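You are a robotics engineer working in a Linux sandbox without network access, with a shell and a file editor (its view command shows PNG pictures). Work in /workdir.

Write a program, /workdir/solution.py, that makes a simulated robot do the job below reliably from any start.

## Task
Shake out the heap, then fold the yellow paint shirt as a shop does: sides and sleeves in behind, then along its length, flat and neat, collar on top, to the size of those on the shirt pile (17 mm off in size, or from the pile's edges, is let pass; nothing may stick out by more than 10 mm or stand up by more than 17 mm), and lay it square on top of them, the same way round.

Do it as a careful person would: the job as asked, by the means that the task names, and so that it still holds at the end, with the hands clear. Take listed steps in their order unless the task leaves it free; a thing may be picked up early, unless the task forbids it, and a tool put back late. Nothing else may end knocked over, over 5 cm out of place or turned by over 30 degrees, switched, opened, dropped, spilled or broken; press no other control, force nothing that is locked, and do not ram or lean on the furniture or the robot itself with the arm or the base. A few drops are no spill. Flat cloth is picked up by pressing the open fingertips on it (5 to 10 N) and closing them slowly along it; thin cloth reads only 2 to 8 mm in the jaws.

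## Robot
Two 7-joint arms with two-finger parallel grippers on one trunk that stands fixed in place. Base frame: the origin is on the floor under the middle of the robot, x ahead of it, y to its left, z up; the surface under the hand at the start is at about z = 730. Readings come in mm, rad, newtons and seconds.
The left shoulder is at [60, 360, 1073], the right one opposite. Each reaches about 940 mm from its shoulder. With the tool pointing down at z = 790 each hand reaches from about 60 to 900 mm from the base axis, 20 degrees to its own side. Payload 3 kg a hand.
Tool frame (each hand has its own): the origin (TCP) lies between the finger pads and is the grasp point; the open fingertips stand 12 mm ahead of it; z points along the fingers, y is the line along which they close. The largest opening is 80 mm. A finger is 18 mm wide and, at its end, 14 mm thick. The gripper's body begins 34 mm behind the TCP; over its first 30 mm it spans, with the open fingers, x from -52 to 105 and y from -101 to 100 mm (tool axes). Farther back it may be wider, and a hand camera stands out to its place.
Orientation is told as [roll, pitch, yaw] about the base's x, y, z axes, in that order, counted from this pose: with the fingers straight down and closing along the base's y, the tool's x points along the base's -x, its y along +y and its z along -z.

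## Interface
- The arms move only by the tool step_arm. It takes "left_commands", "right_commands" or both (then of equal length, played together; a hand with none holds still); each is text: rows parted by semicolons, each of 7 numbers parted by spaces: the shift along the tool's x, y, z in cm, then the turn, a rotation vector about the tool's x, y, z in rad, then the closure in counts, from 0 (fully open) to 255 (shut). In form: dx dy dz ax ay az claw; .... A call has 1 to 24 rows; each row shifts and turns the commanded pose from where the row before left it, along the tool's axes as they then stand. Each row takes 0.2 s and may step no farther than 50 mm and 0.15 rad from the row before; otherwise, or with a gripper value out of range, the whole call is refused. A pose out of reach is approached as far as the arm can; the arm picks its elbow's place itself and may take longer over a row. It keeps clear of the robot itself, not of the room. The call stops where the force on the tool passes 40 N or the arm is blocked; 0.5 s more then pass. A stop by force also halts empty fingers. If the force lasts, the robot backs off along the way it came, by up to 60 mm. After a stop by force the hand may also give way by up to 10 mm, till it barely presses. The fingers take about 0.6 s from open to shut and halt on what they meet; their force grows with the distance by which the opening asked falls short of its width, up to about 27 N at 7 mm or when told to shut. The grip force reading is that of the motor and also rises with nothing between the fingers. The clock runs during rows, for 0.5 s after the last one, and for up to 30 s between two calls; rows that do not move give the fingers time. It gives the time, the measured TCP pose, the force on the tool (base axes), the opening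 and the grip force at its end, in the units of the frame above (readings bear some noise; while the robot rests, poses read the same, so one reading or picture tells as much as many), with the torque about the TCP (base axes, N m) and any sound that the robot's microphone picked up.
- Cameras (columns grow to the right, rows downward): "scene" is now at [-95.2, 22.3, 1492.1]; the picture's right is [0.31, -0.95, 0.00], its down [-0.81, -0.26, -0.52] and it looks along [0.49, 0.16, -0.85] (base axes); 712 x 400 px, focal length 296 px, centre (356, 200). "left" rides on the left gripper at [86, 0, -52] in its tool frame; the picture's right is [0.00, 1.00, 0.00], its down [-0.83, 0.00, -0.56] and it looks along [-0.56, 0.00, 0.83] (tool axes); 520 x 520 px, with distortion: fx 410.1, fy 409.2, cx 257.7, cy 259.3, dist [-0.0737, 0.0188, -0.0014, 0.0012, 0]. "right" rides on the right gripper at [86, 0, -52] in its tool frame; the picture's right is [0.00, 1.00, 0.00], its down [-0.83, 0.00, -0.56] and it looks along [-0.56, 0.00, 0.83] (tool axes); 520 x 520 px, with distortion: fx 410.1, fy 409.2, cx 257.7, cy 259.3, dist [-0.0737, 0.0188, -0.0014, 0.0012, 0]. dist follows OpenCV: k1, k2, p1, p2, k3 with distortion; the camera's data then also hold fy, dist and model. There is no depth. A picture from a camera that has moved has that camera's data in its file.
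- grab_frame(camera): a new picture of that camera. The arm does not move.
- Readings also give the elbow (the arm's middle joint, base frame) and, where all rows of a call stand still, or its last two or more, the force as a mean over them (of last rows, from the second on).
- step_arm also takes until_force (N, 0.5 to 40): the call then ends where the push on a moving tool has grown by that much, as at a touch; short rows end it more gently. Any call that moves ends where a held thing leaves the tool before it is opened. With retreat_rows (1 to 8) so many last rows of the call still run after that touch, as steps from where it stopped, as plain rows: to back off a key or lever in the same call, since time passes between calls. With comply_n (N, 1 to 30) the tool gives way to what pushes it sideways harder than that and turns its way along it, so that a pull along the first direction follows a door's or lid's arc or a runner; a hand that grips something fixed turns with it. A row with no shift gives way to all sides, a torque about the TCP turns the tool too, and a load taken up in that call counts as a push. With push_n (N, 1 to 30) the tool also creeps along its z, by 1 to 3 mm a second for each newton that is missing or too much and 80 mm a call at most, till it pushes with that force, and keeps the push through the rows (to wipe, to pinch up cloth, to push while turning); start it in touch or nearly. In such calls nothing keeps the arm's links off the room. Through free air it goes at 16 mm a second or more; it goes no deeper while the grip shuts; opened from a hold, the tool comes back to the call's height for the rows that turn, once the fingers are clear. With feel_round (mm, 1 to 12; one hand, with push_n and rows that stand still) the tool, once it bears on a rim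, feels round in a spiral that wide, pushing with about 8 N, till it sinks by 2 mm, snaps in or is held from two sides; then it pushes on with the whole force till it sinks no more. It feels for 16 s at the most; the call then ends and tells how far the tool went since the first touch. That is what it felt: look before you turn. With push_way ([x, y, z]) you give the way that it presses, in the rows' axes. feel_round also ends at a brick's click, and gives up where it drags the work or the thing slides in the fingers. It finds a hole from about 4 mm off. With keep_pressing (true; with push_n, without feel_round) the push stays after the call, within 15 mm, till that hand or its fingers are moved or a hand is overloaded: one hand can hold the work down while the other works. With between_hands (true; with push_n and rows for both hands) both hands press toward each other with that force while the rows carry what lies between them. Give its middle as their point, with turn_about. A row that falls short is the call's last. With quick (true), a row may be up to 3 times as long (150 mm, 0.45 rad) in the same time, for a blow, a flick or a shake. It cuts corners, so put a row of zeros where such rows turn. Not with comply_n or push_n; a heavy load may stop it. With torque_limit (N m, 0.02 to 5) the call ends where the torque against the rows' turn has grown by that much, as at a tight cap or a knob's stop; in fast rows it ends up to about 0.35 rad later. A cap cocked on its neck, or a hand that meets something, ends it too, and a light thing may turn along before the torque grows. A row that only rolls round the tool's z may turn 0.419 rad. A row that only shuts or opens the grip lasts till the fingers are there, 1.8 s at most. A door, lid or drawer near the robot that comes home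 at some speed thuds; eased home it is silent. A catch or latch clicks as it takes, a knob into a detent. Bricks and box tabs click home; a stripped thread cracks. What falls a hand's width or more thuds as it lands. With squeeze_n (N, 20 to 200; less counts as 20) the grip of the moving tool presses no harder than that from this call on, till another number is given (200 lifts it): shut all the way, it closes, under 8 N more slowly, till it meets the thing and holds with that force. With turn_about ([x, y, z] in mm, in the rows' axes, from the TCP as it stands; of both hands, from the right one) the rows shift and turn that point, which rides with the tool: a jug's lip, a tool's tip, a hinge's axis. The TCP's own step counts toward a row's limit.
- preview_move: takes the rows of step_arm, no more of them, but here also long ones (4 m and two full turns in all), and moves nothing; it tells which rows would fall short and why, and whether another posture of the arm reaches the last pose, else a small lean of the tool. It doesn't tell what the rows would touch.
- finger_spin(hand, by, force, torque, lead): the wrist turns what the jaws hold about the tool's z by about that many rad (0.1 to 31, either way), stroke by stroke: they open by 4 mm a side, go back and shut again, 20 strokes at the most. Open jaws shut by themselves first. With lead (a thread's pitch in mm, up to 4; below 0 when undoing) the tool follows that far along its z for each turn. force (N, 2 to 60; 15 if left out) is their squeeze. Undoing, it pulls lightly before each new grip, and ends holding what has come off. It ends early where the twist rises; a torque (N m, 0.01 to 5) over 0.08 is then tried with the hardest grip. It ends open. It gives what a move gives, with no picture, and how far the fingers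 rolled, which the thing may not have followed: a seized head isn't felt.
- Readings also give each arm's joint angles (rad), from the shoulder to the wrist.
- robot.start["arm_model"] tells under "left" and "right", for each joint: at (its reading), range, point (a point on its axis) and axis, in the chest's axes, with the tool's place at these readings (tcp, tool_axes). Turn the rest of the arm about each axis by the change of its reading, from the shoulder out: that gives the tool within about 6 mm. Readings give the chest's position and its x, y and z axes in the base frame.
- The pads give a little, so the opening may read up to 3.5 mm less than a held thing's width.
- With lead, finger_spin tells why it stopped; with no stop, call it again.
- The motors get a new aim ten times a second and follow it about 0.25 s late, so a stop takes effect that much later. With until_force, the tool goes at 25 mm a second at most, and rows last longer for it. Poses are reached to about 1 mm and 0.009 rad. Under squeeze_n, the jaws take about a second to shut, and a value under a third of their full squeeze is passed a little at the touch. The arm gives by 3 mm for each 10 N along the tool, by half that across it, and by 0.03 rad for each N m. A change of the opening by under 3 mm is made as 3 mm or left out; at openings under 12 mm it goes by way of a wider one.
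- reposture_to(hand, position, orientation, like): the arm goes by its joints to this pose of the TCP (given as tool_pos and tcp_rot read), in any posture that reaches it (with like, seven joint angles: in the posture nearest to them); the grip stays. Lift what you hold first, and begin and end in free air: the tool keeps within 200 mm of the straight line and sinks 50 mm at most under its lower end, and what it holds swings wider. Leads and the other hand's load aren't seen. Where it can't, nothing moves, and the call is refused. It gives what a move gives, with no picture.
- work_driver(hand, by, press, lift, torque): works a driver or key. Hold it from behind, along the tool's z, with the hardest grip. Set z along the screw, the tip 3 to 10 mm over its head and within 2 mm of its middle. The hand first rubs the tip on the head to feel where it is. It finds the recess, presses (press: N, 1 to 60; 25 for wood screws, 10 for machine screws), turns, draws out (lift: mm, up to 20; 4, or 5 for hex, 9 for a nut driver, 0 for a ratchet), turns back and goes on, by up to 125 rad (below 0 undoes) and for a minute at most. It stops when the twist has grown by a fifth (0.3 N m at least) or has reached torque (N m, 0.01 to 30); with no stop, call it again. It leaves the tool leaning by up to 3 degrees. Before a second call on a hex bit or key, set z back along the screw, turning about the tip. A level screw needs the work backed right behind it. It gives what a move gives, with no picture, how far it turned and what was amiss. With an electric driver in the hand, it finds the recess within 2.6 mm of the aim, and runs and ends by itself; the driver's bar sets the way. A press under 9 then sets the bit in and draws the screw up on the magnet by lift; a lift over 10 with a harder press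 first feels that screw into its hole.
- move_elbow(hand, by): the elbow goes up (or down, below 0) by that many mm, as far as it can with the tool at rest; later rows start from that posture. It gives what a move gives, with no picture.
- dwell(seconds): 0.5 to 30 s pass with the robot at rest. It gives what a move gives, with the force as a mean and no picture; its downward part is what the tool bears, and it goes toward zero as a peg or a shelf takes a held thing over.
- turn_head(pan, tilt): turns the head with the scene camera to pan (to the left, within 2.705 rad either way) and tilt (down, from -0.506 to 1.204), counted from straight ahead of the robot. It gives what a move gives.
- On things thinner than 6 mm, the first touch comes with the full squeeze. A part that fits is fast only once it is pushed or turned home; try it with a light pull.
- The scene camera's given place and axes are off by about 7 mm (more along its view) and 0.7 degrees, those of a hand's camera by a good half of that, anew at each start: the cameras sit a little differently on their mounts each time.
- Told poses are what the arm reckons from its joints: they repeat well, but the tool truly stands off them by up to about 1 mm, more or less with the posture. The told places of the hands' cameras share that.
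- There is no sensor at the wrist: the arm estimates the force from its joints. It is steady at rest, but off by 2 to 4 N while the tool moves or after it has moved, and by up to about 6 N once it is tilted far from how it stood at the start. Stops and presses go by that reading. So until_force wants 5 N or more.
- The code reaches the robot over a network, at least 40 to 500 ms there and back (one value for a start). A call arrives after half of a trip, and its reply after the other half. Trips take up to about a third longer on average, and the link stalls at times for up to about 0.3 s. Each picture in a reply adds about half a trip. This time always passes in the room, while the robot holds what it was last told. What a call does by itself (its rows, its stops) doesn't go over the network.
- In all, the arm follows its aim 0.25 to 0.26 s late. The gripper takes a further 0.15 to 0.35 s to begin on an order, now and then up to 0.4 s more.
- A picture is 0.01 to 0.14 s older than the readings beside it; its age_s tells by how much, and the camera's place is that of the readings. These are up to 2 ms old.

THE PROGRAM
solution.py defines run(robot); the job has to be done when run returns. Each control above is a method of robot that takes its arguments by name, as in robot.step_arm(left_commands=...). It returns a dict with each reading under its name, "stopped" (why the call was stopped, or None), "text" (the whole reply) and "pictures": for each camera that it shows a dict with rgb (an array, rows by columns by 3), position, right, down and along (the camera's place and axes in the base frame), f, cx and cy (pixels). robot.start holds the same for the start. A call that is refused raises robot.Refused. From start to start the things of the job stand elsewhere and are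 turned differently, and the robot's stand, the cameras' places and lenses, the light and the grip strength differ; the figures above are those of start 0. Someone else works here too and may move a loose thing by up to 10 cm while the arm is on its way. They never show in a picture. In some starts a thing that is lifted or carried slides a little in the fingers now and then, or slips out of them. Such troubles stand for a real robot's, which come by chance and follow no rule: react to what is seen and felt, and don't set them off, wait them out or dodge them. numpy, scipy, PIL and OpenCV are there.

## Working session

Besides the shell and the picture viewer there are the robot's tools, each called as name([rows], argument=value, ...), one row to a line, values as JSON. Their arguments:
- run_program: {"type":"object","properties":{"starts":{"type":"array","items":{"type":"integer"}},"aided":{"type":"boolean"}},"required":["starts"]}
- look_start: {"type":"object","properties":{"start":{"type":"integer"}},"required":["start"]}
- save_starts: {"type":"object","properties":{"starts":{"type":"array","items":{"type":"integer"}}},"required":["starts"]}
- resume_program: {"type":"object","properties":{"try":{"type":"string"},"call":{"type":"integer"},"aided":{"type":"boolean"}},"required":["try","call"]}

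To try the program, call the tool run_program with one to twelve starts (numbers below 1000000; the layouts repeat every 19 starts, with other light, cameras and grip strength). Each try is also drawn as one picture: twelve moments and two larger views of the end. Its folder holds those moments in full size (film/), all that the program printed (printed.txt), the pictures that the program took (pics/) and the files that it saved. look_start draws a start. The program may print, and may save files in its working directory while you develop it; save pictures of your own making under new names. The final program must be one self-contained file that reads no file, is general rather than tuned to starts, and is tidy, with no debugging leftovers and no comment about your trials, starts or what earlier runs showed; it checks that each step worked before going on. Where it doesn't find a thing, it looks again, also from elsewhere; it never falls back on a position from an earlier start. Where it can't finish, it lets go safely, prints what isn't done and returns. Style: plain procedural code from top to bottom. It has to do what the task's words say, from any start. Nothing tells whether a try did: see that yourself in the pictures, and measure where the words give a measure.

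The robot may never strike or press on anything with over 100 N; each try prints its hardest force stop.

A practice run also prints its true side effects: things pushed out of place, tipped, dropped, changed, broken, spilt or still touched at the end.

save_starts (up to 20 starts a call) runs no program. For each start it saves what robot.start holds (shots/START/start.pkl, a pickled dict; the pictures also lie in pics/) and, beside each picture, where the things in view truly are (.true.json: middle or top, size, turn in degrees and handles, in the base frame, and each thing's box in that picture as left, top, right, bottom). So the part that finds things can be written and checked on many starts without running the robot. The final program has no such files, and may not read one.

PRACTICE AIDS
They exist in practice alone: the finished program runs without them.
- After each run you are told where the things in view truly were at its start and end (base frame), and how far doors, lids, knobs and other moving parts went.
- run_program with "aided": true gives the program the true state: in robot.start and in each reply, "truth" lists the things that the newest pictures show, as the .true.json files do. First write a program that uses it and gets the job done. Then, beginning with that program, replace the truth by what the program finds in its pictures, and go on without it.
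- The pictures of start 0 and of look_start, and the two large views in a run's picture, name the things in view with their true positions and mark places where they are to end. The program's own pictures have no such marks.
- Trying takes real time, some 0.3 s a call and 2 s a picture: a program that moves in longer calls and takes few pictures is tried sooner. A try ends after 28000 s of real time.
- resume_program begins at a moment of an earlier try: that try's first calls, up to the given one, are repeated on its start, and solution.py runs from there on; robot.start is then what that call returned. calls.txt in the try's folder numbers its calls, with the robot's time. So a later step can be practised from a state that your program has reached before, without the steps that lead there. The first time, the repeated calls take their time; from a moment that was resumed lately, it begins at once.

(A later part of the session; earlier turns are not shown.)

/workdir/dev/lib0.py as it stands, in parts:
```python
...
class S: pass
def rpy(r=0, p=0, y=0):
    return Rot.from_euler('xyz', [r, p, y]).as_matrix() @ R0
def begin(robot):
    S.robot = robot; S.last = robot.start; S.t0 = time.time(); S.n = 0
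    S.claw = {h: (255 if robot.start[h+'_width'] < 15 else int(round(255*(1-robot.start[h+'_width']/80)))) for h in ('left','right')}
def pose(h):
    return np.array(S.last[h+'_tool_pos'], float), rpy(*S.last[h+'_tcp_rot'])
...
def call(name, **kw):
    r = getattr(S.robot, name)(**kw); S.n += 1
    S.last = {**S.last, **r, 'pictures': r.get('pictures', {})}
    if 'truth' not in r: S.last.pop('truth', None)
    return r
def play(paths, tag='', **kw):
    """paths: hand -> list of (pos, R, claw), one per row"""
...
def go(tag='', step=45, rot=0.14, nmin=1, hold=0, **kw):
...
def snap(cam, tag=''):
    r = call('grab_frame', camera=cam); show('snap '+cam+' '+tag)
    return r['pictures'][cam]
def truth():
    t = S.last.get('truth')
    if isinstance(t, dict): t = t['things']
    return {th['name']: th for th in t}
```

run_program(starts=[4], aided=true)

```text
start 4: the program ran to its end; ended at 25 s after 11 calls; force stops 0; side effects: shirt is still touched; picture: runs/002_start4/film.png
truly, at the start (base frame, mm): yellow paint shirt middle [391.0, 27.0, 762.0], its own corners (two of the hem, then the upper outer ends) [[312.0, 23.0, 731.0], [384.0, 32.0, 731.0], [440.0, -71.0, 731.0], [336.0, 104.0, 731.0]], the middle of its top edge [475.0, 5.0, 735.0], 20% lying open; laundry tray middle [590.0, 397.0, 755.0], turned 10.0 degrees; folded purple paint shirt middle [647.0, -500.0, 761.0], turned -77.0 degrees; folded teal paint shirt middle [650.0, -502.0, 740.0], turned -79.0 degrees
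truly, at the end (base frame, mm): yellow paint shirt middle [467.0, 59.0, 1186.0], its own corners (two of the hem, then the upper outer ends) [[403.0, 10.0, 1149.0], [449.0, 36.0, 1189.0], [578.0, 32.0, 1080.0], [402.0, 71.0, 1041.0]], the middle of its top edge [468.0, 63.0, 1066.0], 12% lying open; folded purple paint shirt middle [647.0, -500.0, 761.0], turned -77.0 degrees; folded teal paint shirt middle [650.0, -502.0, 740.0], turned -79.0 degrees
joint angles: [-0.122, -0.475, -0.091, 2.471, -0.052, 1.148, -0.18]
right_elbow: [-12.0, -359.0, 1392.0]
left joints allow a turn about the tool's z of: [5.236, -2.094]
chest position: [0.0, 0.1, 1073.0]
chest axes: [[1.0, 0.0, 0.0], [0.0, 1.0, 0.0], [0.0, 0.0, 1.0]]
head pan, tilt: [0.002, 0.949]
[8] lift t=20.7 real=188 stop=None pics=[]
     left [478.0, 50.3, 1300.4] [0.0, -0.007, 0.004] F [0.6, 0.0, -1.4] w 7.8 g 18.0
     right [450.5, -449.7, 1100.4] [-0.005, 0.005, -0.002] F [-0.6, 1.7, 2.2] w 80.0 g 0.0
     T {'centre': [467.0, 60.0, 1186.0], 'corners': [[590.0, 34.0, 1095.0], [493.0, 135.0, 1069.0], [376.0, 38.0, 1125.0], [398.0, -10.0, 1178.0]], 'top_z': 1329.0, 'own_corners': [[402.0, 10.0, 1149.0], [450.0, 36.0, 1189.0], [579.0, 41.0, 1080.0], [405.0, 69.0, 1040.0]], 'lies_open': 0.13, 'neck': [467.0, 64.0, 1065.0]}
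[9] snap scene  t=20.7 real=191 stop=None pics=['scene']
     left [478.0, 50.3, 1300.4] [0.0, -0.007, 0.004] F [0.6, 0.0, -1.4] w 7.8 g 18.0
     right [450.5, -449.7, 1100.4] [-0.005, 0.005, -0.002] F [-0.6, 1.7, 2.2] w 80.0 g 0.0
     T {'centre': [466.0, 59.0, 1186.0], 'corners': [[588.0, 31.0, 1086.0], [495.0, 132.0, 1069.0], [372.0, 42.0, 1127.0], [399.0, -11.0, 1179.0]], 'top_z': 1330.0, 'own_corners': [[407.0, 7.0, 1149.0], [450.0, 37.0, 1189.0], [576.0, 36.0, 1080.0], [402.0, 70.0, 1041.0]], 'lies_open': 0.12, 'neck': [468.0, 61.0, 1066.0]}
[10] lookside t=24.9 real=241 stop=None pics=[]
     left [477.7, 50.8, 1300.7] [0.0, -0.007, 0.005] F [0.3, 0.3, -1.5] w 7.8 g 17.8
     right [478.3, -349.8, 1049.6] [-0.01, -0.984, 1.583] F [-2.6, 3.0, 3.2] w 80.0 g 0.1
     T {'centre': [467.0, 59.0, 1186.0], 'corners': [[588.0, 25.0, 1095.0], [495.0, 134.0, 1069.0], [389.0, 69.0, 1060.0], [398.0, -10.0, 1178.0]], 'top_z': 1329.0, 'own_corners': [[404.0, 9.0, 1149.0], [449.0, 36.0, 1189.0], [577.0, 33.0, 1080.0], [402.0, 71.0, 1041.0]], 'lies_open': 0.12, 'neck': [468.0, 63.0, 1066.0]}
[11] snap right  t=24.9 real=245 stop=None pics=['right']
     left [477.7, 50.8, 1300.7] [0.0, -0.007, 0.005] F [0.3, 0.3, -1.5] w 7.8 g 17.8
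     right [478.3, -349.8, 1049.6] [-0.01, -0.984, 1.583] F [-2.6, 3.0, 3.2] w 80.0 g 0.1
     T {'centre': [467.0, 59.0, 1186.0], 'corners': [[588.0, 24.0, 1095.0], [495.0, 134.0, 1069.0], [389.0, 69.0, 1061.0], [398.0, -10.0, 1179.0]], 'top_z': 1329.0, 'own_corners': [[404.0, 9.0, 1149.0], [449.0, 36.0, 1189.0], [578.0, 32.0, 1080.0], [402.0, 70.0, 1041.0]], 'lies_open': 0.12, 'neck': [468.0, 63.0, 1066.0]}
```

```bash
cd /workdir; ls -R runs/002_start4 | head -60; cat runs/002_start4/calls.txt; head -c 7000 runs/002_start4/printed.txt
```

```text
runs/002_start4:
calls.txt
film
film.png
pics
printed.txt
solution.py

runs/002_start4/film:
00_0s.png
01_0s.png
02_6s.png
03_6s.png
04_6s.png
05_18s.png
06_18s.png
07_21s.png
08_21s.png
09_21s.png
10_25s.png
11_25s.png

runs/002_start4/pics:
000_left.json
000_left.png
000_right.json
000_right.png
000_scene.json
000_scene.png
003_left.json
003_left.png
004_right.json
004_right.png
011_scene.json
011_scene.png
013_right.json
013_right.png
1 1.1 s turn_head
2 4.1 s step_arm
3 4.2 s grab_frame
4 4.4 s grab_frame
5 6.3 s step_arm
6 8.3 s step_arm
7 17.7 s step_arm
8 20.7 s step_arm
9 20.9 s grab_frame
10 24.9 s step_arm
11 25.0 s grab_frame
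[{'name': 'yellow paint shirt', 'centre': [391.0, 27.0, 762.0], 'corners': [[489.0, -17.0, 732.0], [320.0, 127.0, 734.0], [290.0, 78.0, 734.0], [439.0, -90.0, 738.0]], 'top_z': 841.0, 'own_corners': [[312.0, 23.0, 731.0], [384.0, 32.0, 731.0], [440.0, -71.0, 731.0], [336.0, 104.0, 731.0]], 'lies_open': 0.2, 'neck': [475.0, 5.0, 735.0]}, {'name': 'laundry tray', 'centre': [590.0, 397.0, 755.0], 'size': [310.0, 240.0, 50.0], 'yaw': 10.0, 'tilt': 0, 'foot_top_z': [730.0, 780.0]}, {'name': 'folded purple paint shirt', 'centre': [647.0, -500.0, 761.0], 'size': [189.0, 229.0, 21.0], 'yaw': -77.0, 'tilt': 0, 'foot_top_z': [751.0, 772.0]}, {'name': 'folded teal paint shirt', 'centre': [650.0, -502.0, 740.0], 'size': [189.0, 229.0, 21.0], 'yaw': -79.0, 'tilt': 0, 'foot_top_z': [728.0, 752.0]}]
time_s: 1.1
left_tool_pos: [589.1, 230.5, 1045.4]
left_tcp_rot: [0.0, 0.0, 0.0]
left_force: [0.1, 0.1, 0.0]
left_torque: [0.0, 0.01, 0.0]
left_width: 80.0
left_grasp_force: 0.0
left_joint angles: [0.152, 0.017, 0.089, 2.117, -0.002, 1.007, 0.241]
left_elbow: [144.9, 340.0, 1388.0]
right_tool_pos: [639.7, -183.4, 999.5]
right_tcp_rot: [0.0, 0.0, 0.0]
right_force: [-0.1, -0.1, 0.0]
right_torque: [0.01, -0.01, -0.01]
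right_width: 80.0
right_grasp_force: 0.1
right_joint angles: [0.209, 0.244, 0.091, 1.939, -0.026, 0.958, 0.314]
right_elbow: [211.1, -320.1, 1359.9]
chest position: [0.0, 0.1, 1073.0]
chest axes: [[1.0, 0.0, 0.0], [0.0, 1.0, 0.0], [0.0, 0.0, 1.0]]
head pan, tilt: [0.002, 0.949]
[1]  t=1.1 real=1 stop=None pics=[]
     left [589.1, 230.5, 1045.4] [0.0, 0.0, 0.0] F [0.1, 0.1, 0.0] w 80.0 g 0.0
     right [639.7, -183.4, 999.5] [0.0, 0.0, 0.0] F [-0.1, -0.1, 0.0] w 80.0 g 0.1
     T {'centre': [391.0, 27.0, 762.0], 'corners': [[489.0, -17.0, 732.0], [320.0, 127.0, 734.0], [290.0, 78.0, 734.0], [439.0, -90.0, 738.0]], 'top_z': 841.0, 'own_corners': [[312.0, 23.0, 731.0], [384.0, 32.0, 731.0], [440.0, -71.0, 731.0], [336.0, 104.0, 731.0]], 'lies_open': 0.2, 'neck': [475.0, 5.0, 735.0]}
[2] look t=4.1 real=5 stop=None pics=[]
     left [390.8, 28.0, 1000.4] [-0.004, 0.593, 0.002] F [0.0, -2.0, 0.5] w 80.0 g 0.1
     right [650.4, -520.2, 1000.7] [0.004, 0.59, 0.0] F [0.5, 0.3, 1.1] w 80.0 g 0.1
     T {'centre': [391.0, 27.0, 762.0], 'corners': [[489.0, -17.0, 732.0], [320.0, 127.0, 734.0], [290.0, 78.0, 734.0], [439.0, -90.0, 738.0]], 'top_z': 841.0, 'own_corners': [[312.0, 23.0, 731.0], [384.0, 32.0, 731.0], [440.0, -71.0, 731.0], [336.0, 104.0, 731.0]], 'lies_open': 0.2, 'neck': [475.0, 5.0, 735.0]}
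time_s: 4.1
left_tool_pos: [390.8, 28.0, 1000.4]
left_tcp_rot: [-0.004, 0.593, 0.002]
left_force: [0.0, -2.0, 0.5]
left_torque: [0.38, -0.24, 0.02]
left_width: 80.0
left_grasp_force: 0.1
left_joint angles: [0.354, 0.129, 0.3, 2.084, 0.319, 1.424, 0.538]
left_elbow: [163.0, 296.0, 1376.0]
right_tool_pos: [650.4, -520.2, 1000.7]
right_tcp_rot: [0.004, 0.59, 0.0]
right_force: [0.5, 0.3, 1.1]
right_torque: [0.05, 0.14, 0.13]
right_width: 80.0
right_grasp_force: 0.1
right_joint angles: [-0.147, 0.668, -0.106, 1.243, -0.072, 1.806, -0.246]
right_elbow: [316.1, -407.1, 1270.1]
left joints allow a turn about the tool's z of: [4.189, -1.571]
right joints allow a turn about the tool's z of: [2.443, -3.665]
chest position: [0.0, 0.1, 1073.0]
chest axes: [[1.0, 0.0, 0.0], [0.0, 1.0, 0.0], [0.0, 0.0, 1.0]]
head pan, tilt: [0.002, 0.949]
[3] snap left  t=4.1 real=7 stop=None pics=['left']
     left [390.8, 28.0, 1000.4] [-0.004, 0.593, 0.002] F [0.0, -2.0, 0.5] w 80.0 g 0.1
     right [650.4, -520.2, 1000.7] [0.004, 0.59, 0.0] F [0.5, 0.3, 1.1] w 80.0 g 0.1
     T {'centre': [391.0, 27.0, 762.0], 'corners': [[489.0, -17.0, 732.0], [320.0, 127.0, 734.0], [290.0, 78.0, 734.0], [439.0, -90.0, 738.0]], 'top_z': 841.0, 'own_corners': [[312.0, 23.0, 731.0], [384.0, 32.0, 731.0], [440.0, -71.0, 731.0], [336.0, 104.0, 731.0]], 'lies_open': 0.2, 'neck': [475.0, 5.0, 735.0]}
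[4] snap right  t=4.1 real=9 stop=None pics=['right']
     left [390.8, 28.0, 1000.4] [-0.004, 0.593, 0.002] F [0.0, -2.0, 0.5] w 80.0 g 0.1
     right [650.4, -520.2, 1000.7] [0.004, 0.59, 0.0] F [0.5, 0.3, 1.1] w 80.0 g 0.1
     T {'centre': [391.0, 27.0, 762.0], 'corners': [[489.0, -17.0, 732.0], [320.0, 127.0, 734.0], [290.0, 78.0, 734.0], [439.0, -90.0, 738.0]], 'top_z': 841.0, 'own_corners': [[312.0, 23.0, 731.0], [384.0, 32.0, 731.0], [440.0, -71.0, 731.0], [336.0, 104.0, 731.0]], 'lies_open': 0.2, 'neck': [475.0, 5.0, 735.0]}
[5] over t=6.3 real=12 stop=None pics=[]
     left [406.5, 26.8, 899.3] [0.007, 0.003, -0.009] F [-0.1, 0.2, 0.4] w 80.0 g 0.0
     right [449.4, -449.6, 1100.1] [-0.007, 0.002, -0.002] F [-0.6, 2.1, 1.2] w 80.0 g 0.1
     T {'centre': [391.0, 27.0, 762.0], 'corners': [[489.0, -17.0, 732.0], [320.0, 127.0, 734.0], [290.0, 78.0, 734.0], [439.0, -90.0, 738.0]], 'top_z': 841.0, 'own_corners': [[312.0, 23.0, 731.0], [384.0, 32.0, 731.0], [440.0, -71.0, 731.0], [336.0, 104.0, 731.0]], 'lies_open': 0.2, 'neck': [475.0, 5.0, 735.0]}
[6] down t=8.3 real=25 stop=None pics=[]
     left [405.7, 26.4, 800.1] [-0.004, 0.002, 0.0] F [-0.1, 0.6, 0.7] w 80.0 g 0.0
     right [450.3, -449.6, 1100.6] [-0.005, 0.005, -0.002] F [-1.0, 0.1, 2.0] w 80.0 g 0.0
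     T {'centre': [391.0, 29.0, 759.0], 'corners': [[490.0, -17.0, 732.0], [320.0, 127.0, 734.0], [290.0, 78.0, 734.0], [439.0, -90.0, 738.0]], 'top_z': 823.0, 'own_corners': [[312.0, 23.0, 731.0], [384.0, 32.0, 731.0], [440.0, -71.0, 731.0], [336.0, 104.0, 731.0]], 'lies_open': 0.2, 'neck': [475.0, 5.0, 735.0]}
[7] close t=17.7 real=147 stop=None pics=[]
     left [405.7, 26.4, 800.2] [-0.004, 0.002, 0.0] F [0.0, 0.3, 0.9] w 7.8 g 17.8
     right [450.3, -449.6, 1100.6] [-0.005, 0.005, -0.002] F [-1.1, 0.1, 2.3] w 80.0 g 0.2
     T {'centre': [392.0, 31.0, 759.0], 'corners': [[490.0, 10.0, 732.0], [320.0, 127.0, 734.0], [290.0, 30.0, 731.0], [438.0, -88.0, 741.0]], 'top_z': 833.0, 'own_corners': [[312.0, 23.0, 731.0], [384.0, 31.0, 731.0], [439.0, -70.0, 731.0], [336.0, 104.0, 731.0]], 'lies_open': 0.19, 'neck': [475.0, 4.0, 735.0]}
time_s: 17.7
left_tool_pos: [405.7, 26.4, 800.2]
left_tcp_rot: [-0.004, 0.002, 0.0]
left_force: [0.0, 0.3, 0.9]
left_mean force: [-0.01, 0.5, 0.82]
left_torque: [0.0, -0.11, 0.05]
left_width: 7.8
left_grasp_force: 17.8
left_joint angles: [0.503, 0.363, 0.227, 2.445, -0.227, 0.349, 0.93]
left_elbow: [214.9, 253.1, 1339.8]
right_tool_pos: [450.3, -449.6, 1100.6]
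right_tcp_rot: [-0.005, 0.005, -0.002]
right_force: [-1.1, 0.1, 2.3]
right_mean force: [-1.07, 0.14, 2.08]
right_torque: [0.15, 0.19, 0.23]
right_width: 80.0
right_grasp_force: 0.2
right_joint angles: [-0.122, -0.475, -0.091, 2.471, -0.052, 1.148, -0.18]
right_elbow: [-12.0, -359.0, 1392.0]
left joints allow a turn about the tool's z of: [5.236, -2.094]
chest position: [0.0, 0.1, 1073.0]
chest axes: [[1.0, 0.0, 0.0], [0.0, 1.0, 0.0], [0.0, 0.0, 1.0]]
head pan, tilt: [0.002, 0.949]
[8] lift t=20.7 real=188 stop=None pics=[]
     left [478.0, 50.3, 1300.4] [0.0, -0.007, 0.004] F [0.6, 0.0, -1
```

View /workdir/runs/002_start4/film.png

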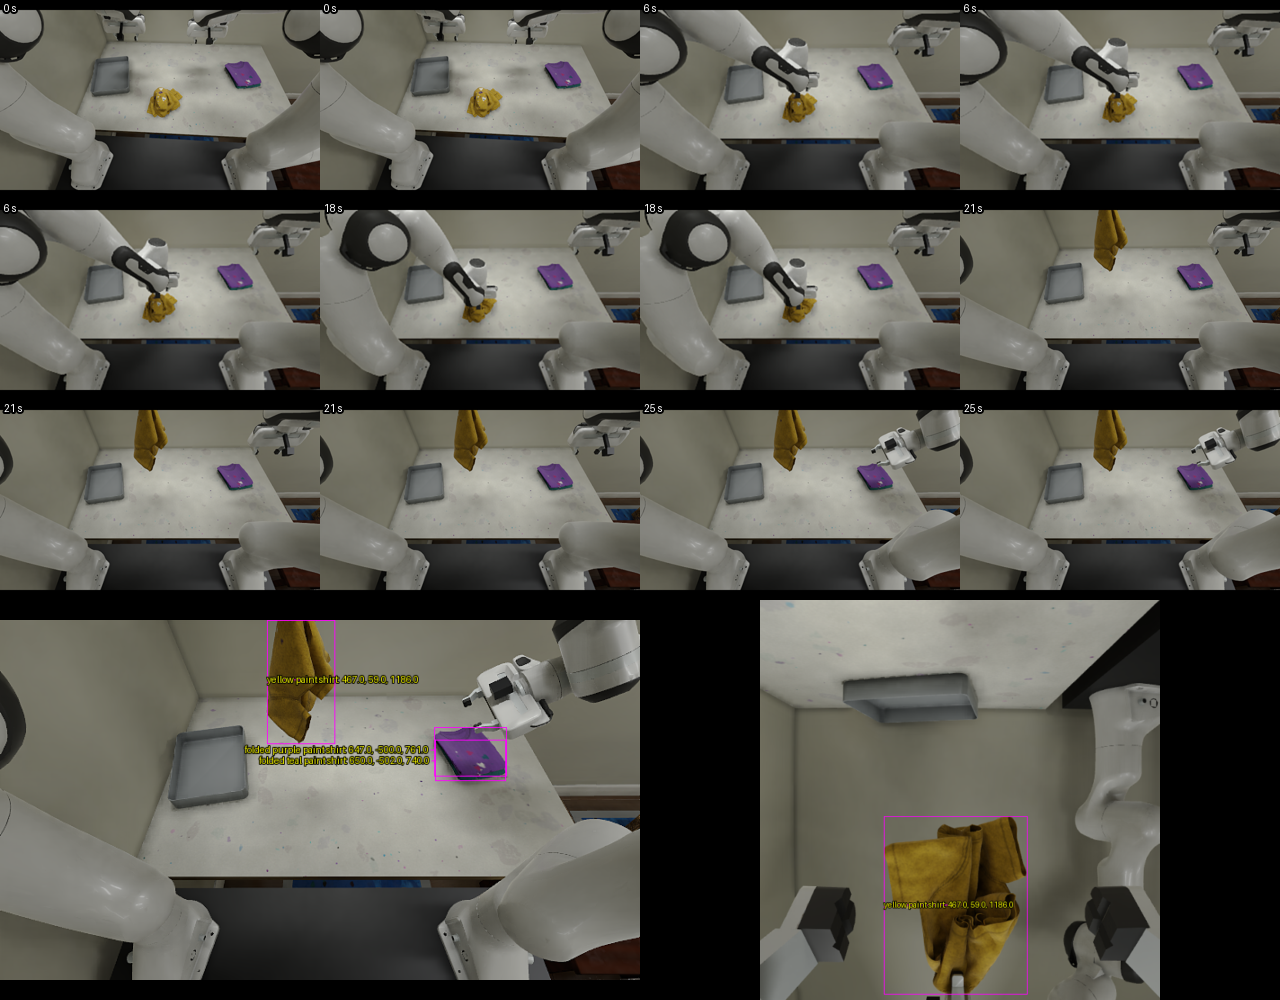

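```bash
cd /workdir; cat > dev/mont.py <<'E'
import sys,cv2,numpy as np
out=sys.argv[1]; cols=int(sys.argv[2]); h=int(sys.argv[3]); fs=sys.argv[4:]
ims=[]
for f in fs:
    im=cv2.imread(f); s=h/im.shape[0]; im=cv2.resize(im,None,fx=s,fy=s,interpolation=cv2.INTER_AREA if s<1 else cv2.INTER_CUBIC)
    p=f.split('/'); cv2.putText(im,(p[-3][:12]+' ' if len(p)>2 and p[-3][0].isdigit() else '')+p[-1][:-4],(3,14),0,0.45,(0,0,255),1)
    ims.append(im)
rows=[np.hstack(ims[i:i+cols]) for i in range(0,len(ims),cols)]
W=max(r.shape[1] for r in rows)
cv2.imwrite(out,np.vstack([np.pad(r,((0,0),(0,W-r.shape[1]),(0,0))) for r in rows]))
E
python3 dev/mont.py /tmp/m.png 3 620 runs/002_start4/pics/{003_left,004_right,013_right}.png
```

```text
(no output)
```

View /tmp/m.png

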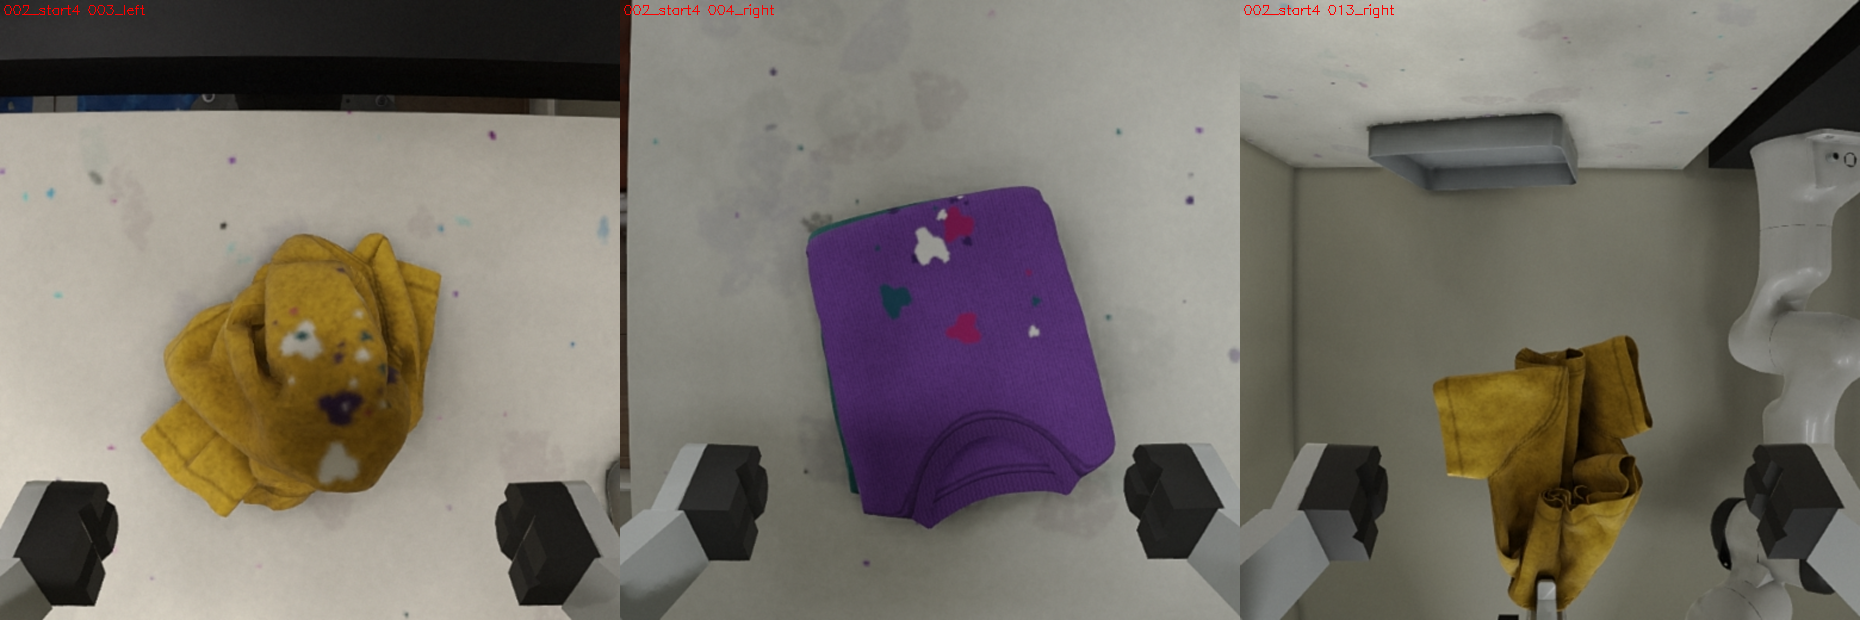

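```bash
cd /workdir/dev; which gcc g++ cc clang; python3 --version; cat > vis0.py <<'E'

def rays(pic, px):
    px = np.asarray(px, float).reshape(-1, 2)
    K = np.array([[pic['f'], 0, pic['cx']], [0, pic.get('fy', pic['f']), pic['cy']], [0, 0, 1]])
    n = cv2.undistortPoints(px[:, None], K, np.array(pic.get('dist', np.zeros(5)), float))[:, 0]
    return n[:, :1]*np.array(pic['right']) + n[:, 1:]*np.array(pic['down']) + np.array(pic['along'])
def on_plane(pic, px, z):
    d = rays(pic, px); p = np.array(pic['position'])
    return p + d*((z-p[2])/d[:, 2])[:, None]
def project(pic, P):
    q = np.asarray(P, float) - np.array(pic['position'])
    z = q @ np.array(pic['along']); z = np.where(z > 1, z, np.nan)
    x = q @ np.array(pic['right'])/z; y = q @ np.array(pic['down'])/z
    k1, k2, p1, p2, k3 = pic.get('dist', np.zeros(5)); r2 = x*x+y*y
    s = 1+r2*(k1+r2*(k2+r2*k3))
    u = x*s+2*p1*x*y+p2*(r2+2*x*x); v = y*s+p1*(r2+2*y*y)+2*p2*x*y
    return np.stack([u*pic['f']+pic['cx'], v*pic.get('fy', pic['f'])+pic['cy']], -1)
def ortho(pic, z=732, x=(150, 1000), y=(-700, 600), res=2.0):
    X, Y = np.meshgrid(np.arange(x[1], x[0], -res), np.arange(y[1], y[0], -res), indexing='ij')
    uv = np.nan_to_num(project(pic, np.stack([X, Y, X*0+z], -1)), nan=-9).astype(np.float32)
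    return cv2.remap(pic['rgb'], uv[..., 0], uv[..., 1], cv2.INTER_LINEAR)
def yellow(rgb):
    hsv = cv2.cvtColor(rgb, cv2.COLOR_RGB2HSV)
    m = ((hsv[..., 0] >= 15) & (hsv[..., 0] <= 32) & (hsv[..., 1] > 150) & (hsv[..., 2] > 25)).astype(np.uint8)
    m = cv2.morphologyEx(m, cv2.MORPH_OPEN, np.ones((3, 3), np.uint8))
    cs = cv2.findContours(m, cv2.RETR_EXTERNAL, cv2.CHAIN_APPROX_NONE)[0]
    out = np.zeros_like(m)
    if cs: cv2.drawContours(out, [max(cs, key=cv2.contourArea)], 0, 1, -1)
    return out
def pixels(m):
    return np.argwhere(m)[:, ::-1].astype(float)
def load_pic(path):
    p = json.load(open(path[:-4]+'.json')); p['rgb'] = cv2.imread(path)[..., ::-1].copy(); return p
E
cat > e2.py <<'E'
SIDE = {'left': 1, 'right': -1}
OTHER = {'left': 'right', 'right': 'left'}
def claw(w): return int(round(255*(1-w/80)))
def still(hs, n, c=None, tag='', **kw):
    paths = {}
    for h in hs:
        p, R = pose(h); c0 = S.claw[h]; c1 = c0 if c is None else c
        paths[h] = [(p+[0, 0, 0.1*(k % 2)], R, c0+(c1-c0)*k/n) for k in range(1, n+1)]
    return play(paths, tag, **kw)
def pinch(h, xy, yaw, w, variant):
    R = rpy(0, 0, yaw)
    go('over', **{h: ([*xy, 800], R, claw(w))})
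    if variant == 0:
        go('near', **{h: ([*xy, 752], R)}, step=25)
        go('press', **{h: (None,)}, nmin=5, push_n=7)
        still([h], 6, 255, 'close', push_n=7)
    elif variant == 1:
        go('near', **{h: ([*xy, 742], R)}, step=20, hold=2)
        go('close', **{h: (None, None, 255)})
    else:
        go('near', **{h: ([*xy, 742], R)}, step=20, hold=2)
        still([h], 6, 255, 'close')
def shake(h):
    p, R = pose(h)
    play({h: [(p+[0, 0, dz], R, 255) for dz in (-90, -90, 0, 0, -90, -90, 0, 0)]}, 'shake', quick=True)
def hang_len(h):
    pic = snap('scene'); px = pixels(yellow(pic['rgb'])); p, _ = pose(h)
    d = rays(pic, px); c = np.array(pic['position'])
    t = np.linalg.norm(p[:2]-c[:2])/np.linalg.norm(d[:, :2], axis=1)
    return p[2] - (c[2]+t*d[:, 2]).min()
def run(robot):
    begin(robot)
    variant = {589: 0, 468: 1, 611: 2, 470: 0}.get(round(robot.start['left_tool_pos'][0]), 0)
    T = truth(); c = np.array(T['yellow paint shirt']['centre']); X = c[0]+80
    call('turn_head', pan=0.0, tilt=0.85)
    go('over', left=([c[0], c[1], 900], rpy()), right=([450, -380, 1100], rpy()))
    go('down', left=([c[0], c[1], 790], rpy()))
    go('close', left=(None, None, 255))
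    h = 'left'
    for it in range(3):
        s = SIDE[h]; o = OTHER[h]
        go('lift', **{h: ([X, c[1]-s*100, 1370], rpy()), o: ([450, -s*400, 1100], rpy())})
        shake(h)
        L = hang_len(h); print('length', L)
        y0 = c[1]-s*130
        p, R = pose(h)
        a = np.array([X, y0, 730+L]); b = np.array([X, y0+s*(L*0.75), 730+0.3*L])
        n1 = int(np.linalg.norm(a-p)/45)+1; n2 = int(np.linalg.norm(b-a)/45)+1
        play({h: [(p+(a-p)*k/n1, R, 255) for k in range(1, n1+1)]+[(a+(b-a)*k/n2, R, 255) for k in range(1, n2+1)]}, 'lay')
        pic = snap('scene'); P = on_plane(pic, pixels(yellow(pic['rgb'])), 733)
        tip = P[np.argmin(P[:, 1]*s)]
        go('look', **{o: ([tip[0], tip[1]-s*30, 950], rpy(0, 0.3, 0))})
        pic = snap(o); P = on_plane(pic, pixels(yellow(pic['rgb'])), 733)
        d = np.linalg.norm(P[:, :2]-pose(h)[0][:2], axis=1); d[np.linalg.norm(P-tip, axis=1) > 120] = 0
        tip2 = P[np.argmax(d)]; near = P[np.linalg.norm(P-tip2, axis=1) < 40].mean(0)
        print('tip', tip, tip2, near)
        pinch(o, near[:2], s*np.pi/2*0+0, 60, variant)
        snap(o)
        if it == 2: break
        go('open', **{h: (None, None, 0)})
        h = o
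    go('spread', left=([X, c[1]+250, 1200], rpy()), right=([X, c[1]-250, 1200], rpy()))
    snap('scene')
E
cat lib0.py vis0.py e2.py > ../solution.py
```

```text
Python 3.13.15
which: no gcc in (/usr/local/sbin:/usr/local/bin:/usr/sbin:/usr/bin:/sbin:/bin)
which: no g++ in (/usr/local/sbin:/usr/local/bin:/usr/sbin:/usr/bin:/sbin:/bin)
which: no cc in (/usr/local/sbin:/usr/local/bin:/usr/sbin:/usr/bin:/sbin:/bin)
which: no clang in (/usr/local/sbin:/usr/local/bin:/usr/sbin:/usr/bin:/sbin:/bin)
```

run_program(starts=[4,1,3,7], aided=true)

```text
start 4: the program ran to its end; ended at 96 s after 44 calls; force stops 0; side effects: shirt is still touched; picture: runs/003_start4/film.png
truly, at the start (base frame, mm): yellow paint shirt middle [391.0, 27.0, 762.0], its own corners (two of the hem, then the upper outer ends) [[312.0, 23.0, 731.0], [384.0, 32.0, 731.0], [440.0, -71.0, 731.0], [336.0, 104.0, 731.0]], the middle of its top edge [475.0, 5.0, 735.0], 20% lying open; laundry tray middle [590.0, 397.0, 755.0], turned 10.0 degrees; folded purple paint shirt middle [647.0, -500.0, 761.0], turned -77.0 degrees; folded teal paint shirt middle [650.0, -502.0, 740.0], turned -79.0 degrees
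truly, at the end (base frame, mm): yellow paint shirt middle [467.0, 55.0, 1161.0], its own corners (two of the hem, then the upper outer ends) [[430.0, 49.0, 1012.0], [449.0, 275.0, 1191.0], [472.0, 272.0, 1203.0], [478.0, -216.0, 1189.0]], the middle of its top edge [522.0, 35.0, 1176.0], 28% lying open
], 'corners': [[551.0, 261.0, 778.0], [442.0, 299.0, 860.0], [390.0, -55.0, 745.0], [416.0, -65.0, 737.0]], 'top_z': 895.0, 'own_corners': [[458.0, 125.0, 779.0], [451.0, 288.0, 874.0], [471.0, 280.0, 884.0], [416.0, -65.0, 737.0]], 'lies_open': 0.31, 'neck': [530.0, 163.0, 732.0]}
[41] close t=92.4 real=1399 stop=None pics=[]
     left [468.8, 277.7, 882.1] [0.007, 0.005, 0.0] F [-0.8, -0.2, -1.2] w 5.2 g 33.4
     right [409.0, -45.7, 746.8] [0.001, -0.005, 0.004] F [2.0, 2.6, 7.8] w 4.6 g 42.8
     T {'centre': [447.0, 153.0, 765.0], 'corners': [[550.0, 258.0, 771.0], [440.0, 296.0, 857.0], [387.0, -51.0, 742.0], [448.0, -52.0, 743.0]], 'top_z': 895.0, 'own_corners': [[462.0, 104.0, 765.0], [451.0, 288.0, 874.0], [471.0, 280.0, 884.0], [416.0, -47.0, 737.0]], 'lies_open': 0.31, 'neck': [525.0, 145.0, 732.0]}
[42] snap right  t=92.4 real=1403 stop=None pics=['right']
     left [468.8, 277.7, 882.1] [0.007, 0.005, 0.0] F [-0.8, -0.2, -1.2] w 5.2 g 33.4
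     right [409.0, -45.7, 746.8] [0.001, -0.005, 0.004] F [2.0, 2.6, 7.8] w 4.6 g 42.8
     T {'centre': [447.0, 153.0, 765.0], 'corners': [[550.0, 258.0, 771.0], [440.0, 296.0, 857.0], [387.0, -51.0, 742.0], [448.0, -52.0, 743.0]], 'top_z': 895.0, 'own_corners': [[462.0, 104.0, 765.0], [451.0, 288.0, 874.0], [471.0, 280.0, 884.0], [416.0, -47.0, 737.0]], 'lies_open': 0.31, 'neck': [525.0, 145.0, 732.0]}
[43] spread t=95.5 real=1433 stop=None pics=[]
     left [470.2, 269.1, 1200.8] [-0.01, 0.0, -0.002] F [1.7, -22.0, -1.9] w 5.8 g 35.0
     right [471.4, -214.2, 1198.9] [0.012, 0.007, 0.001] F [0.1, 24.5, 3.3] w 4.9 g 42.8
     T {'centre': [463.0, 54.0, 1162.0], 'corners': [[498.0, -217.0, 1198.0], [496.0, 277.0, 1193.0], [438.0, 272.0, 1189.0], [451.0, -221.0, 1201.0]], 'top_z': 1214.0, 'own_corners': [[369.0, 45.0, 1031.0], [450.0, 274.0, 1191.0], [472.0, 271.0, 1202.0], [478.0, -216.0, 1189.0]], 'lies_open': 0.34, 'neck': [522.0, 35.0, 1175.0]}
[44] snap scene  t=95.5 real=1436 stop=None pics=['scene']
     left [470.2, 269.1, 1200.8] [-0.01, 0.0, -0.002] F [1.7, -22.0, -1.9] w 5.8 g 35.0
     right [471.4, -214.2, 1198.9] [0.012, 0.007, 0.001] F [0.1, 24.5, 3.3] w 4.9 g 42.8
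     T {'centre': [464.0, 54.0, 1162.0], 'corners': [[498.0, -217.0, 1198.0], [495.0, 277.0, 1193.0], [437.0, 273.0, 1190.0], [451.0, -221.0, 1201.0]], 'top_z': 1214.0, 'own_corners': [[388.0, 46.0, 1022.0], [449.0, 275.0, 1191.0], [472.0, 272.0, 1203.0], [478.0, -216.0, 1189.0]], 'lies_open': 0.32, 'neck': [522.0, 35.0, 1177.0]}

start 1: the program ran to its end; ended at 78 s after 41 calls; force stops 1, the hardest at 47 N; side effects: shirt is still touched; picture: runs/003_start1/film.png
truly, at the start (base frame, mm): yellow paint shirt middle [441.0, 77.0, 762.0], its own corners (two of the hem, then the upper outer ends) [[362.0, 73.0, 731.0], [434.0, 82.0, 731.0], [490.0, -21.0, 731.0], [386.0, 154.0, 731.0]], the middle of its top edge [525.0, 55.0, 735.0], 20% lying open; laundry tray middle [647.0, 418.0, 755.0], turned -15.0 degrees
truly, at the end (base frame, mm): yellow paint shirt middle [504.0, 154.0, 984.0], its own corners (two of the hem, then the upper outer ends) [[525.0, 133.0, 885.0], [502.0, 174.0, 946.0], [548.0, 291.0, 874.0], [487.0, -62.0, 1026.0]], the middle of its top edge [499.0, 112.0, 871.0], 15% lying open; laundry tray middle [647.0, 418.0, 755.0], turned -15.0 degrees
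2.0, 75.0, 738.0], [462.0, 150.0, 760.0], [566.0, 130.0, 731.0], [406.0, 55.0, 731.0]], 'lies_open': 0.19, 'neck': [552.0, 155.0, 732.0]}
[38] close t=75.3 real=1139 stop=None pics=[]
     left [519.6, 219.2, 838.9] [0.014, 0.009, 0.002] F [0.3, -1.6, -1.4] w 9.9 g 33.0
     right [390.2, 65.4, 745.4] [0.009, -0.002, 0.005] F [-0.8, 0.3, 9.1] w 3.7 g 35.8
     T {'centre': [478.0, 156.0, 769.0], 'corners': [[589.0, 157.0, 736.0], [504.0, 250.0, 799.0], [372.0, 58.0, 756.0], [404.0, 34.0, 743.0]], 'top_z': 857.0, 'own_corners': [[462.0, 67.0, 735.0], [462.0, 148.0, 758.0], [566.0, 130.0, 731.0], [409.0, 63.0, 743.0]], 'lies_open': 0.18, 'neck': [552.0, 155.0, 732.0]}
[39] snap right  t=75.3 real=1144 stop=None pics=['right']
     left [519.6, 219.2, 838.9] [0.014, 0.009, 0.002] F [0.3, -1.6, -1.4] w 9.9 g 33.0
     right [390.2, 65.4, 745.4] [0.009, -0.002, 0.005] F [-0.8, 0.3, 9.1] w 3.7 g 35.8
     T {'centre': [478.0, 156.0, 769.0], 'corners': [[589.0, 157.0, 736.0], [504.0, 250.0, 799.0], [372.0, 58.0, 756.0], [404.0, 34.0, 743.0]], 'top_z': 857.0, 'own_corners': [[462.0, 67.0, 735.0], [462.0, 148.0, 758.0], [566.0, 130.0, 731.0], [409.0, 63.0, 743.0]], 'lies_open': 0.18, 'neck': [552.0, 155.0, 732.0]}
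[40] spread t=77.8 real=1212 stop=stopped in row 9 (left hand): the force on the tool passed its limit at 47 N (the readings are from after the stop); the commanded pose is now the measured one pics=[]
     left [516.3, 260.8, 1057.3] [-0.006, -0.002, 0.003] F [-3.4, -24.7, -3.6] w 10.5 g 34.4
     right [466.7, -59.8, 1032.3] [0.047, -0.023, 0.021] F [0.9, 21.1, 4.5] w 4.3 g 36.3
     T {'centre': [500.0, 153.0, 986.0], 'corners': [[543.0, 289.0, 899.0], [521.0, 312.0, 883.0], [445.0, -62.0, 1029.0], [510.0, -76.0, 1010.0]], 'top_z': 1074.0, 'own_corners': [[513.0, 136.0, 886.0], [495.0, 174.0, 949.0], [538.0, 282.0, 874.0], [486.0, -62.0, 1028.0]], 'lies_open': 0.15, 'neck': [465.0, 110.0, 878.0]}
[41] snap scene  t=77.8 real=1216 stop=None pics=['scene']
     left [516.3, 260.8, 1057.3] [-0.006, -0.002, 0.003] F [-3.4, -24.7, -3.6] w 10.5 g 34.4
     right [466.7, -59.8, 1032.3] [0.047, -0.023, 0.021] F [0.9, 21.1, 4.5] w 4.3 g 36.3
     T {'centre': [503.0, 155.0, 983.0], 'corners': [[547.0, 300.0, 882.0], [528.0, 317.0, 881.0], [447.0, -61.0, 1027.0], [514.0, -73.0, 1008.0]], 'top_z': 1072.0, 'own_corners': [[510.0, 136.0, 881.0], [503.0, 176.0, 945.0], [548.0, 288.0, 873.0], [488.0, -61.0, 1026.0]], 'lies_open': 0.15, 'neck': [495.0, 117.0, 870.0]}

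start 3: the program ran to its end; ended at 80 s after 41 calls; force stops 0; side effects: shirt is still touched; picture: runs/003_start3/film.png
truly, at the start (base frame, mm): yellow paint shirt middle [485.0, 9.0, 762.0], its own corners (two of the hem, then the upper outer ends) [[564.0, 13.0, 731.0], [492.0, 4.0, 731.0], [436.0, 107.0, 731.0], [540.0, -68.0, 731.0]], the middle of its top edge [401.0, 31.0, 735.0], 20% lying open; laundry tray middle [727.0, 397.0, 755.0], turned 5.0 degrees; folded purple paint shirt middle [726.0, -529.0, 761.0], turned -56.0 degrees; folded teal paint shirt middle [728.0, -540.0, 740.0], turned -59.0 degrees
truly, at the end (base frame, mm): yellow paint shirt middle [560.0, 48.0, 1163.0], its own corners (two of the hem, then the upper outer ends) [[592.0, 25.0, 1045.0], [567.0, 233.0, 1134.0], [529.0, 235.0, 1127.0], [566.0, -227.0, 1191.0]], the middle of its top edge [531.0, -8.0, 1100.0], 28% lying open
: [[621.0, 217.0, 777.0], [514.0, 208.0, 822.0], [497.0, -151.0, 738.0], [566.0, -175.0, 739.0]], 'top_z': 866.0, 'own_corners': [[583.0, 52.0, 732.0], [589.0, 190.0, 785.0], [568.0, 213.0, 775.0], [556.0, -162.0, 734.0]], 'lies_open': 0.37, 'neck': [564.0, 1.0, 732.0]}
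[38] close t=76.7 real=1251 stop=None pics=[]
     left [566.7, 189.1, 854.4] [0.014, 0.01, 0.0] F [0.7, -1.2, -1.0] w 4.2 g 29.9
     right [557.5, -147.4, 746.2] [0.005, -0.009, 0.0] F [-0.5, -0.8, 10.5] w 4.6 g 29.9
     T {'centre': [563.0, 52.0, 768.0], 'corners': [[620.0, 212.0, 776.0], [512.0, 205.0, 822.0], [499.0, -156.0, 739.0], [587.0, -145.0, 736.0]], 'top_z': 866.0, 'own_corners': [[585.0, 48.0, 732.0], [588.0, 189.0, 785.0], [566.0, 212.0, 774.0], [558.0, -148.0, 740.0]], 'lies_open': 0.36, 'neck': [565.0, -3.0, 732.0]}
[39] snap right  t=76.7 real=1255 stop=None pics=['right']
     left [566.7, 189.1, 854.4] [0.014, 0.01, 0.0] F [0.7, -1.2, -1.0] w 4.2 g 29.9
     right [557.5, -147.4, 746.2] [0.005, -0.009, 0.0] F [-0.5, -0.8, 10.5] w 4.6 g 29.9
     T {'centre': [563.0, 52.0, 768.0], 'corners': [[620.0, 212.0, 776.0], [512.0, 205.0, 822.0], [499.0, -156.0, 739.0], [587.0, -145.0, 736.0]], 'top_z': 866.0, 'own_corners': [[585.0, 48.0, 732.0], [588.0, 189.0, 785.0], [566.0, 212.0, 774.0], [558.0, -148.0, 740.0]], 'lies_open': 0.36, 'neck': [565.0, -3.0, 732.0]}
[40] spread t=79.7 real=1289 stop=None pics=[]
     left [562.9, 245.2, 1200.5] [-0.019, -0.002, -0.017] F [-0.6, -32.4, -2.4] w 5.5 g 30.0
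     right [564.7, -226.3, 1196.6] [0.012, 0.005, 0.002] F [-0.4, 29.9, 2.0] w 5.3 g 29.9
     T {'centre': [561.0, 48.0, 1163.0], 'corners': [[581.0, -228.0, 1213.0], [598.0, 256.0, 1170.0], [530.0, 249.0, 1194.0], [542.0, -230.0, 1200.0]], 'top_z': 1214.0, 'own_corners': [[593.0, 24.0, 1045.0], [567.0, 233.0, 1134.0], [533.0, 234.0, 1124.0], [566.0, -227.0, 1190.0]], 'lies_open': 0.27, 'neck': [541.0, -8.0, 1099.0]}
[41] snap scene  t=79.7 real=1293 stop=None pics=['scene']
     left [562.9, 245.2, 1200.5] [-0.019, -0.002, -0.017] F [-0.6, -32.4, -2.4] w 5.5 g 30.0
     right [564.7, -226.3, 1196.6] [0.012, 0.005, 0.002] F [-0.4, 29.9, 2.0] w 5.3 g 29.9
     T {'centre': [561.0, 48.0, 1163.0], 'corners': [[581.0, -228.0, 1213.0], [598.0, 256.0, 1171.0], [530.0, 250.0, 1194.0], [542.0, -230.0, 1200.0]], 'top_z': 1214.0, 'own_corners': [[592.0, 26.0, 1046.0], [567.0, 233.0, 1134.0], [532.0, 235.0, 1124.0], [566.0, -227.0, 1191.0]], 'lies_open': 0.28, 'neck': [538.0, -8.0, 1099.0]}

start 7: the program ran to its end; ended at 94 s after 44 calls; force stops 0; side effects: shirt is still touched; picture: runs/003_start7/film.png
truly, at the start (base frame, mm): yellow paint shirt middle [391.0, 27.0, 762.0], its own corners (two of the hem, then the upper outer ends) [[312.0, 23.0, 731.0], [384.0, 32.0, 731.0], [440.0, -71.0, 731.0], [336.0, 104.0, 731.0]], the middle of its top edge [475.0, 5.0, 735.0], 20% lying open; laundry tray middle [565.0, 417.0, 755.0], turned 1.0 degrees; folded purple paint shirt middle [691.0, -539.0, 761.0], turned -105.0 degrees
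truly, at the end (base frame, mm): yellow paint shirt middle [474.0, 10.0, 1136.0], its own corners (two of the hem, then the upper outer ends) [[534.0, 95.0, 1065.0], [483.0, 273.0, 1188.0], [457.0, 89.0, 955.0], [542.0, -217.0, 1175.0]], the middle of its top edge [446.0, -141.0, 1066.0], 29% lying open
.0, 765.0], 'corners': [[557.0, -27.0, 732.0], [511.0, 315.0, 845.0], [444.0, 316.0, 885.0], [389.0, -29.0, 740.0]], 'top_z': 915.0, 'own_corners': [[542.0, 282.0, 732.0], [480.0, 318.0, 886.0], [444.0, 175.0, 731.0], [546.0, -36.0, 739.0]], 'lies_open': 0.33, 'neck': [442.0, 26.0, 732.0]}
[41] close t=90.8 real=1336 stop=None pics=[]
     left [468.7, 315.6, 898.4] [0.003, 0.0, -0.004] F [-1.7, -1.7, -0.9] w 4.6 g 27.9
     right [468.1, -38.7, 745.2] [0.008, -0.002, 0.0] F [-2.3, 0.4, 6.1] w 3.6 g 27.9
     T {'centre': [467.0, 138.0, 766.0], 'corners': [[554.0, -52.0, 736.0], [511.0, 313.0, 857.0], [444.0, 316.0, 885.0], [400.0, -44.0, 739.0]], 'top_z': 915.0, 'own_corners': [[537.0, 277.0, 732.0], [480.0, 317.0, 886.0], [445.0, 168.0, 731.0], [541.0, -56.0, 745.0]], 'lies_open': 0.32, 'neck': [445.0, 18.0, 732.0]}
[42] snap right  t=90.8 real=1339 stop=None pics=['right']
     left [468.7, 315.6, 898.4] [0.003, 0.0, -0.004] F [-1.7, -1.7, -0.9] w 4.6 g 27.9
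     right [468.1, -38.7, 745.2] [0.008, -0.002, 0.0] F [-2.3, 0.4, 6.1] w 3.6 g 27.9
     T {'centre': [467.0, 138.0, 766.0], 'corners': [[554.0, -52.0, 736.0], [511.0, 313.0, 857.0], [444.0, 316.0, 885.0], [400.0, -44.0, 739.0]], 'top_z': 915.0, 'own_corners': [[537.0, 277.0, 732.0], [480.0, 318.0, 886.0], [445.0, 168.0, 731.0], [541.0, -56.0, 745.0]], 'lies_open': 0.32, 'neck': [445.0, 18.0, 732.0]}
[43] spread t=93.9 real=1377 stop=None pics=[]
     left [471.9, 271.8, 1201.2] [-0.007, 0.005, 0.0] F [-1.7, -12.8, -2.0] w 5.0 g 28.0
     right [469.4, -217.3, 1197.4] [0.007, 0.0, 0.0] F [0.6, 12.0, -3.5] w 3.6 g 28.5
     T {'centre': [476.0, 10.0, 1136.0], 'corners': [[501.0, 273.0, 1189.0], [449.0, 271.0, 1199.0], [439.0, -218.0, 1183.0], [549.0, -215.0, 1160.0]], 'top_z': 1217.0, 'own_corners': [[550.0, 95.0, 1070.0], [483.0, 274.0, 1188.0], [466.0, 88.0, 955.0], [542.0, -216.0, 1175.0]], 'lies_open': 0.3, 'neck': [450.0, -142.0, 1066.0]}
[44] snap scene  t=93.9 real=1381 stop=None pics=['scene']
     left [471.9, 271.8, 1201.2] [-0.007, 0.005, 0.0] F [-1.7, -12.8, -2.0] w 5.0 g 28.0
     right [469.4, -217.3, 1197.4] [0.007, 0.0, 0.0] F [0.6, 12.0, -3.5] w 3.6 g 28.5
     T {'centre': [475.0, 10.0, 1136.0], 'corners': [[549.0, -218.0, 1160.0], [501.0, 272.0, 1189.0], [449.0, 270.0, 1198.0], [439.0, -219.0, 1183.0]], 'top_z': 1217.0, 'own_corners': [[538.0, 95.0, 1066.0], [483.0, 273.0, 1188.0], [460.0, 87.0, 954.0], [542.0, -218.0, 1175.0]], 'lies_open': 0.3, 'neck': [448.0, -142.0, 1066.0]}
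```

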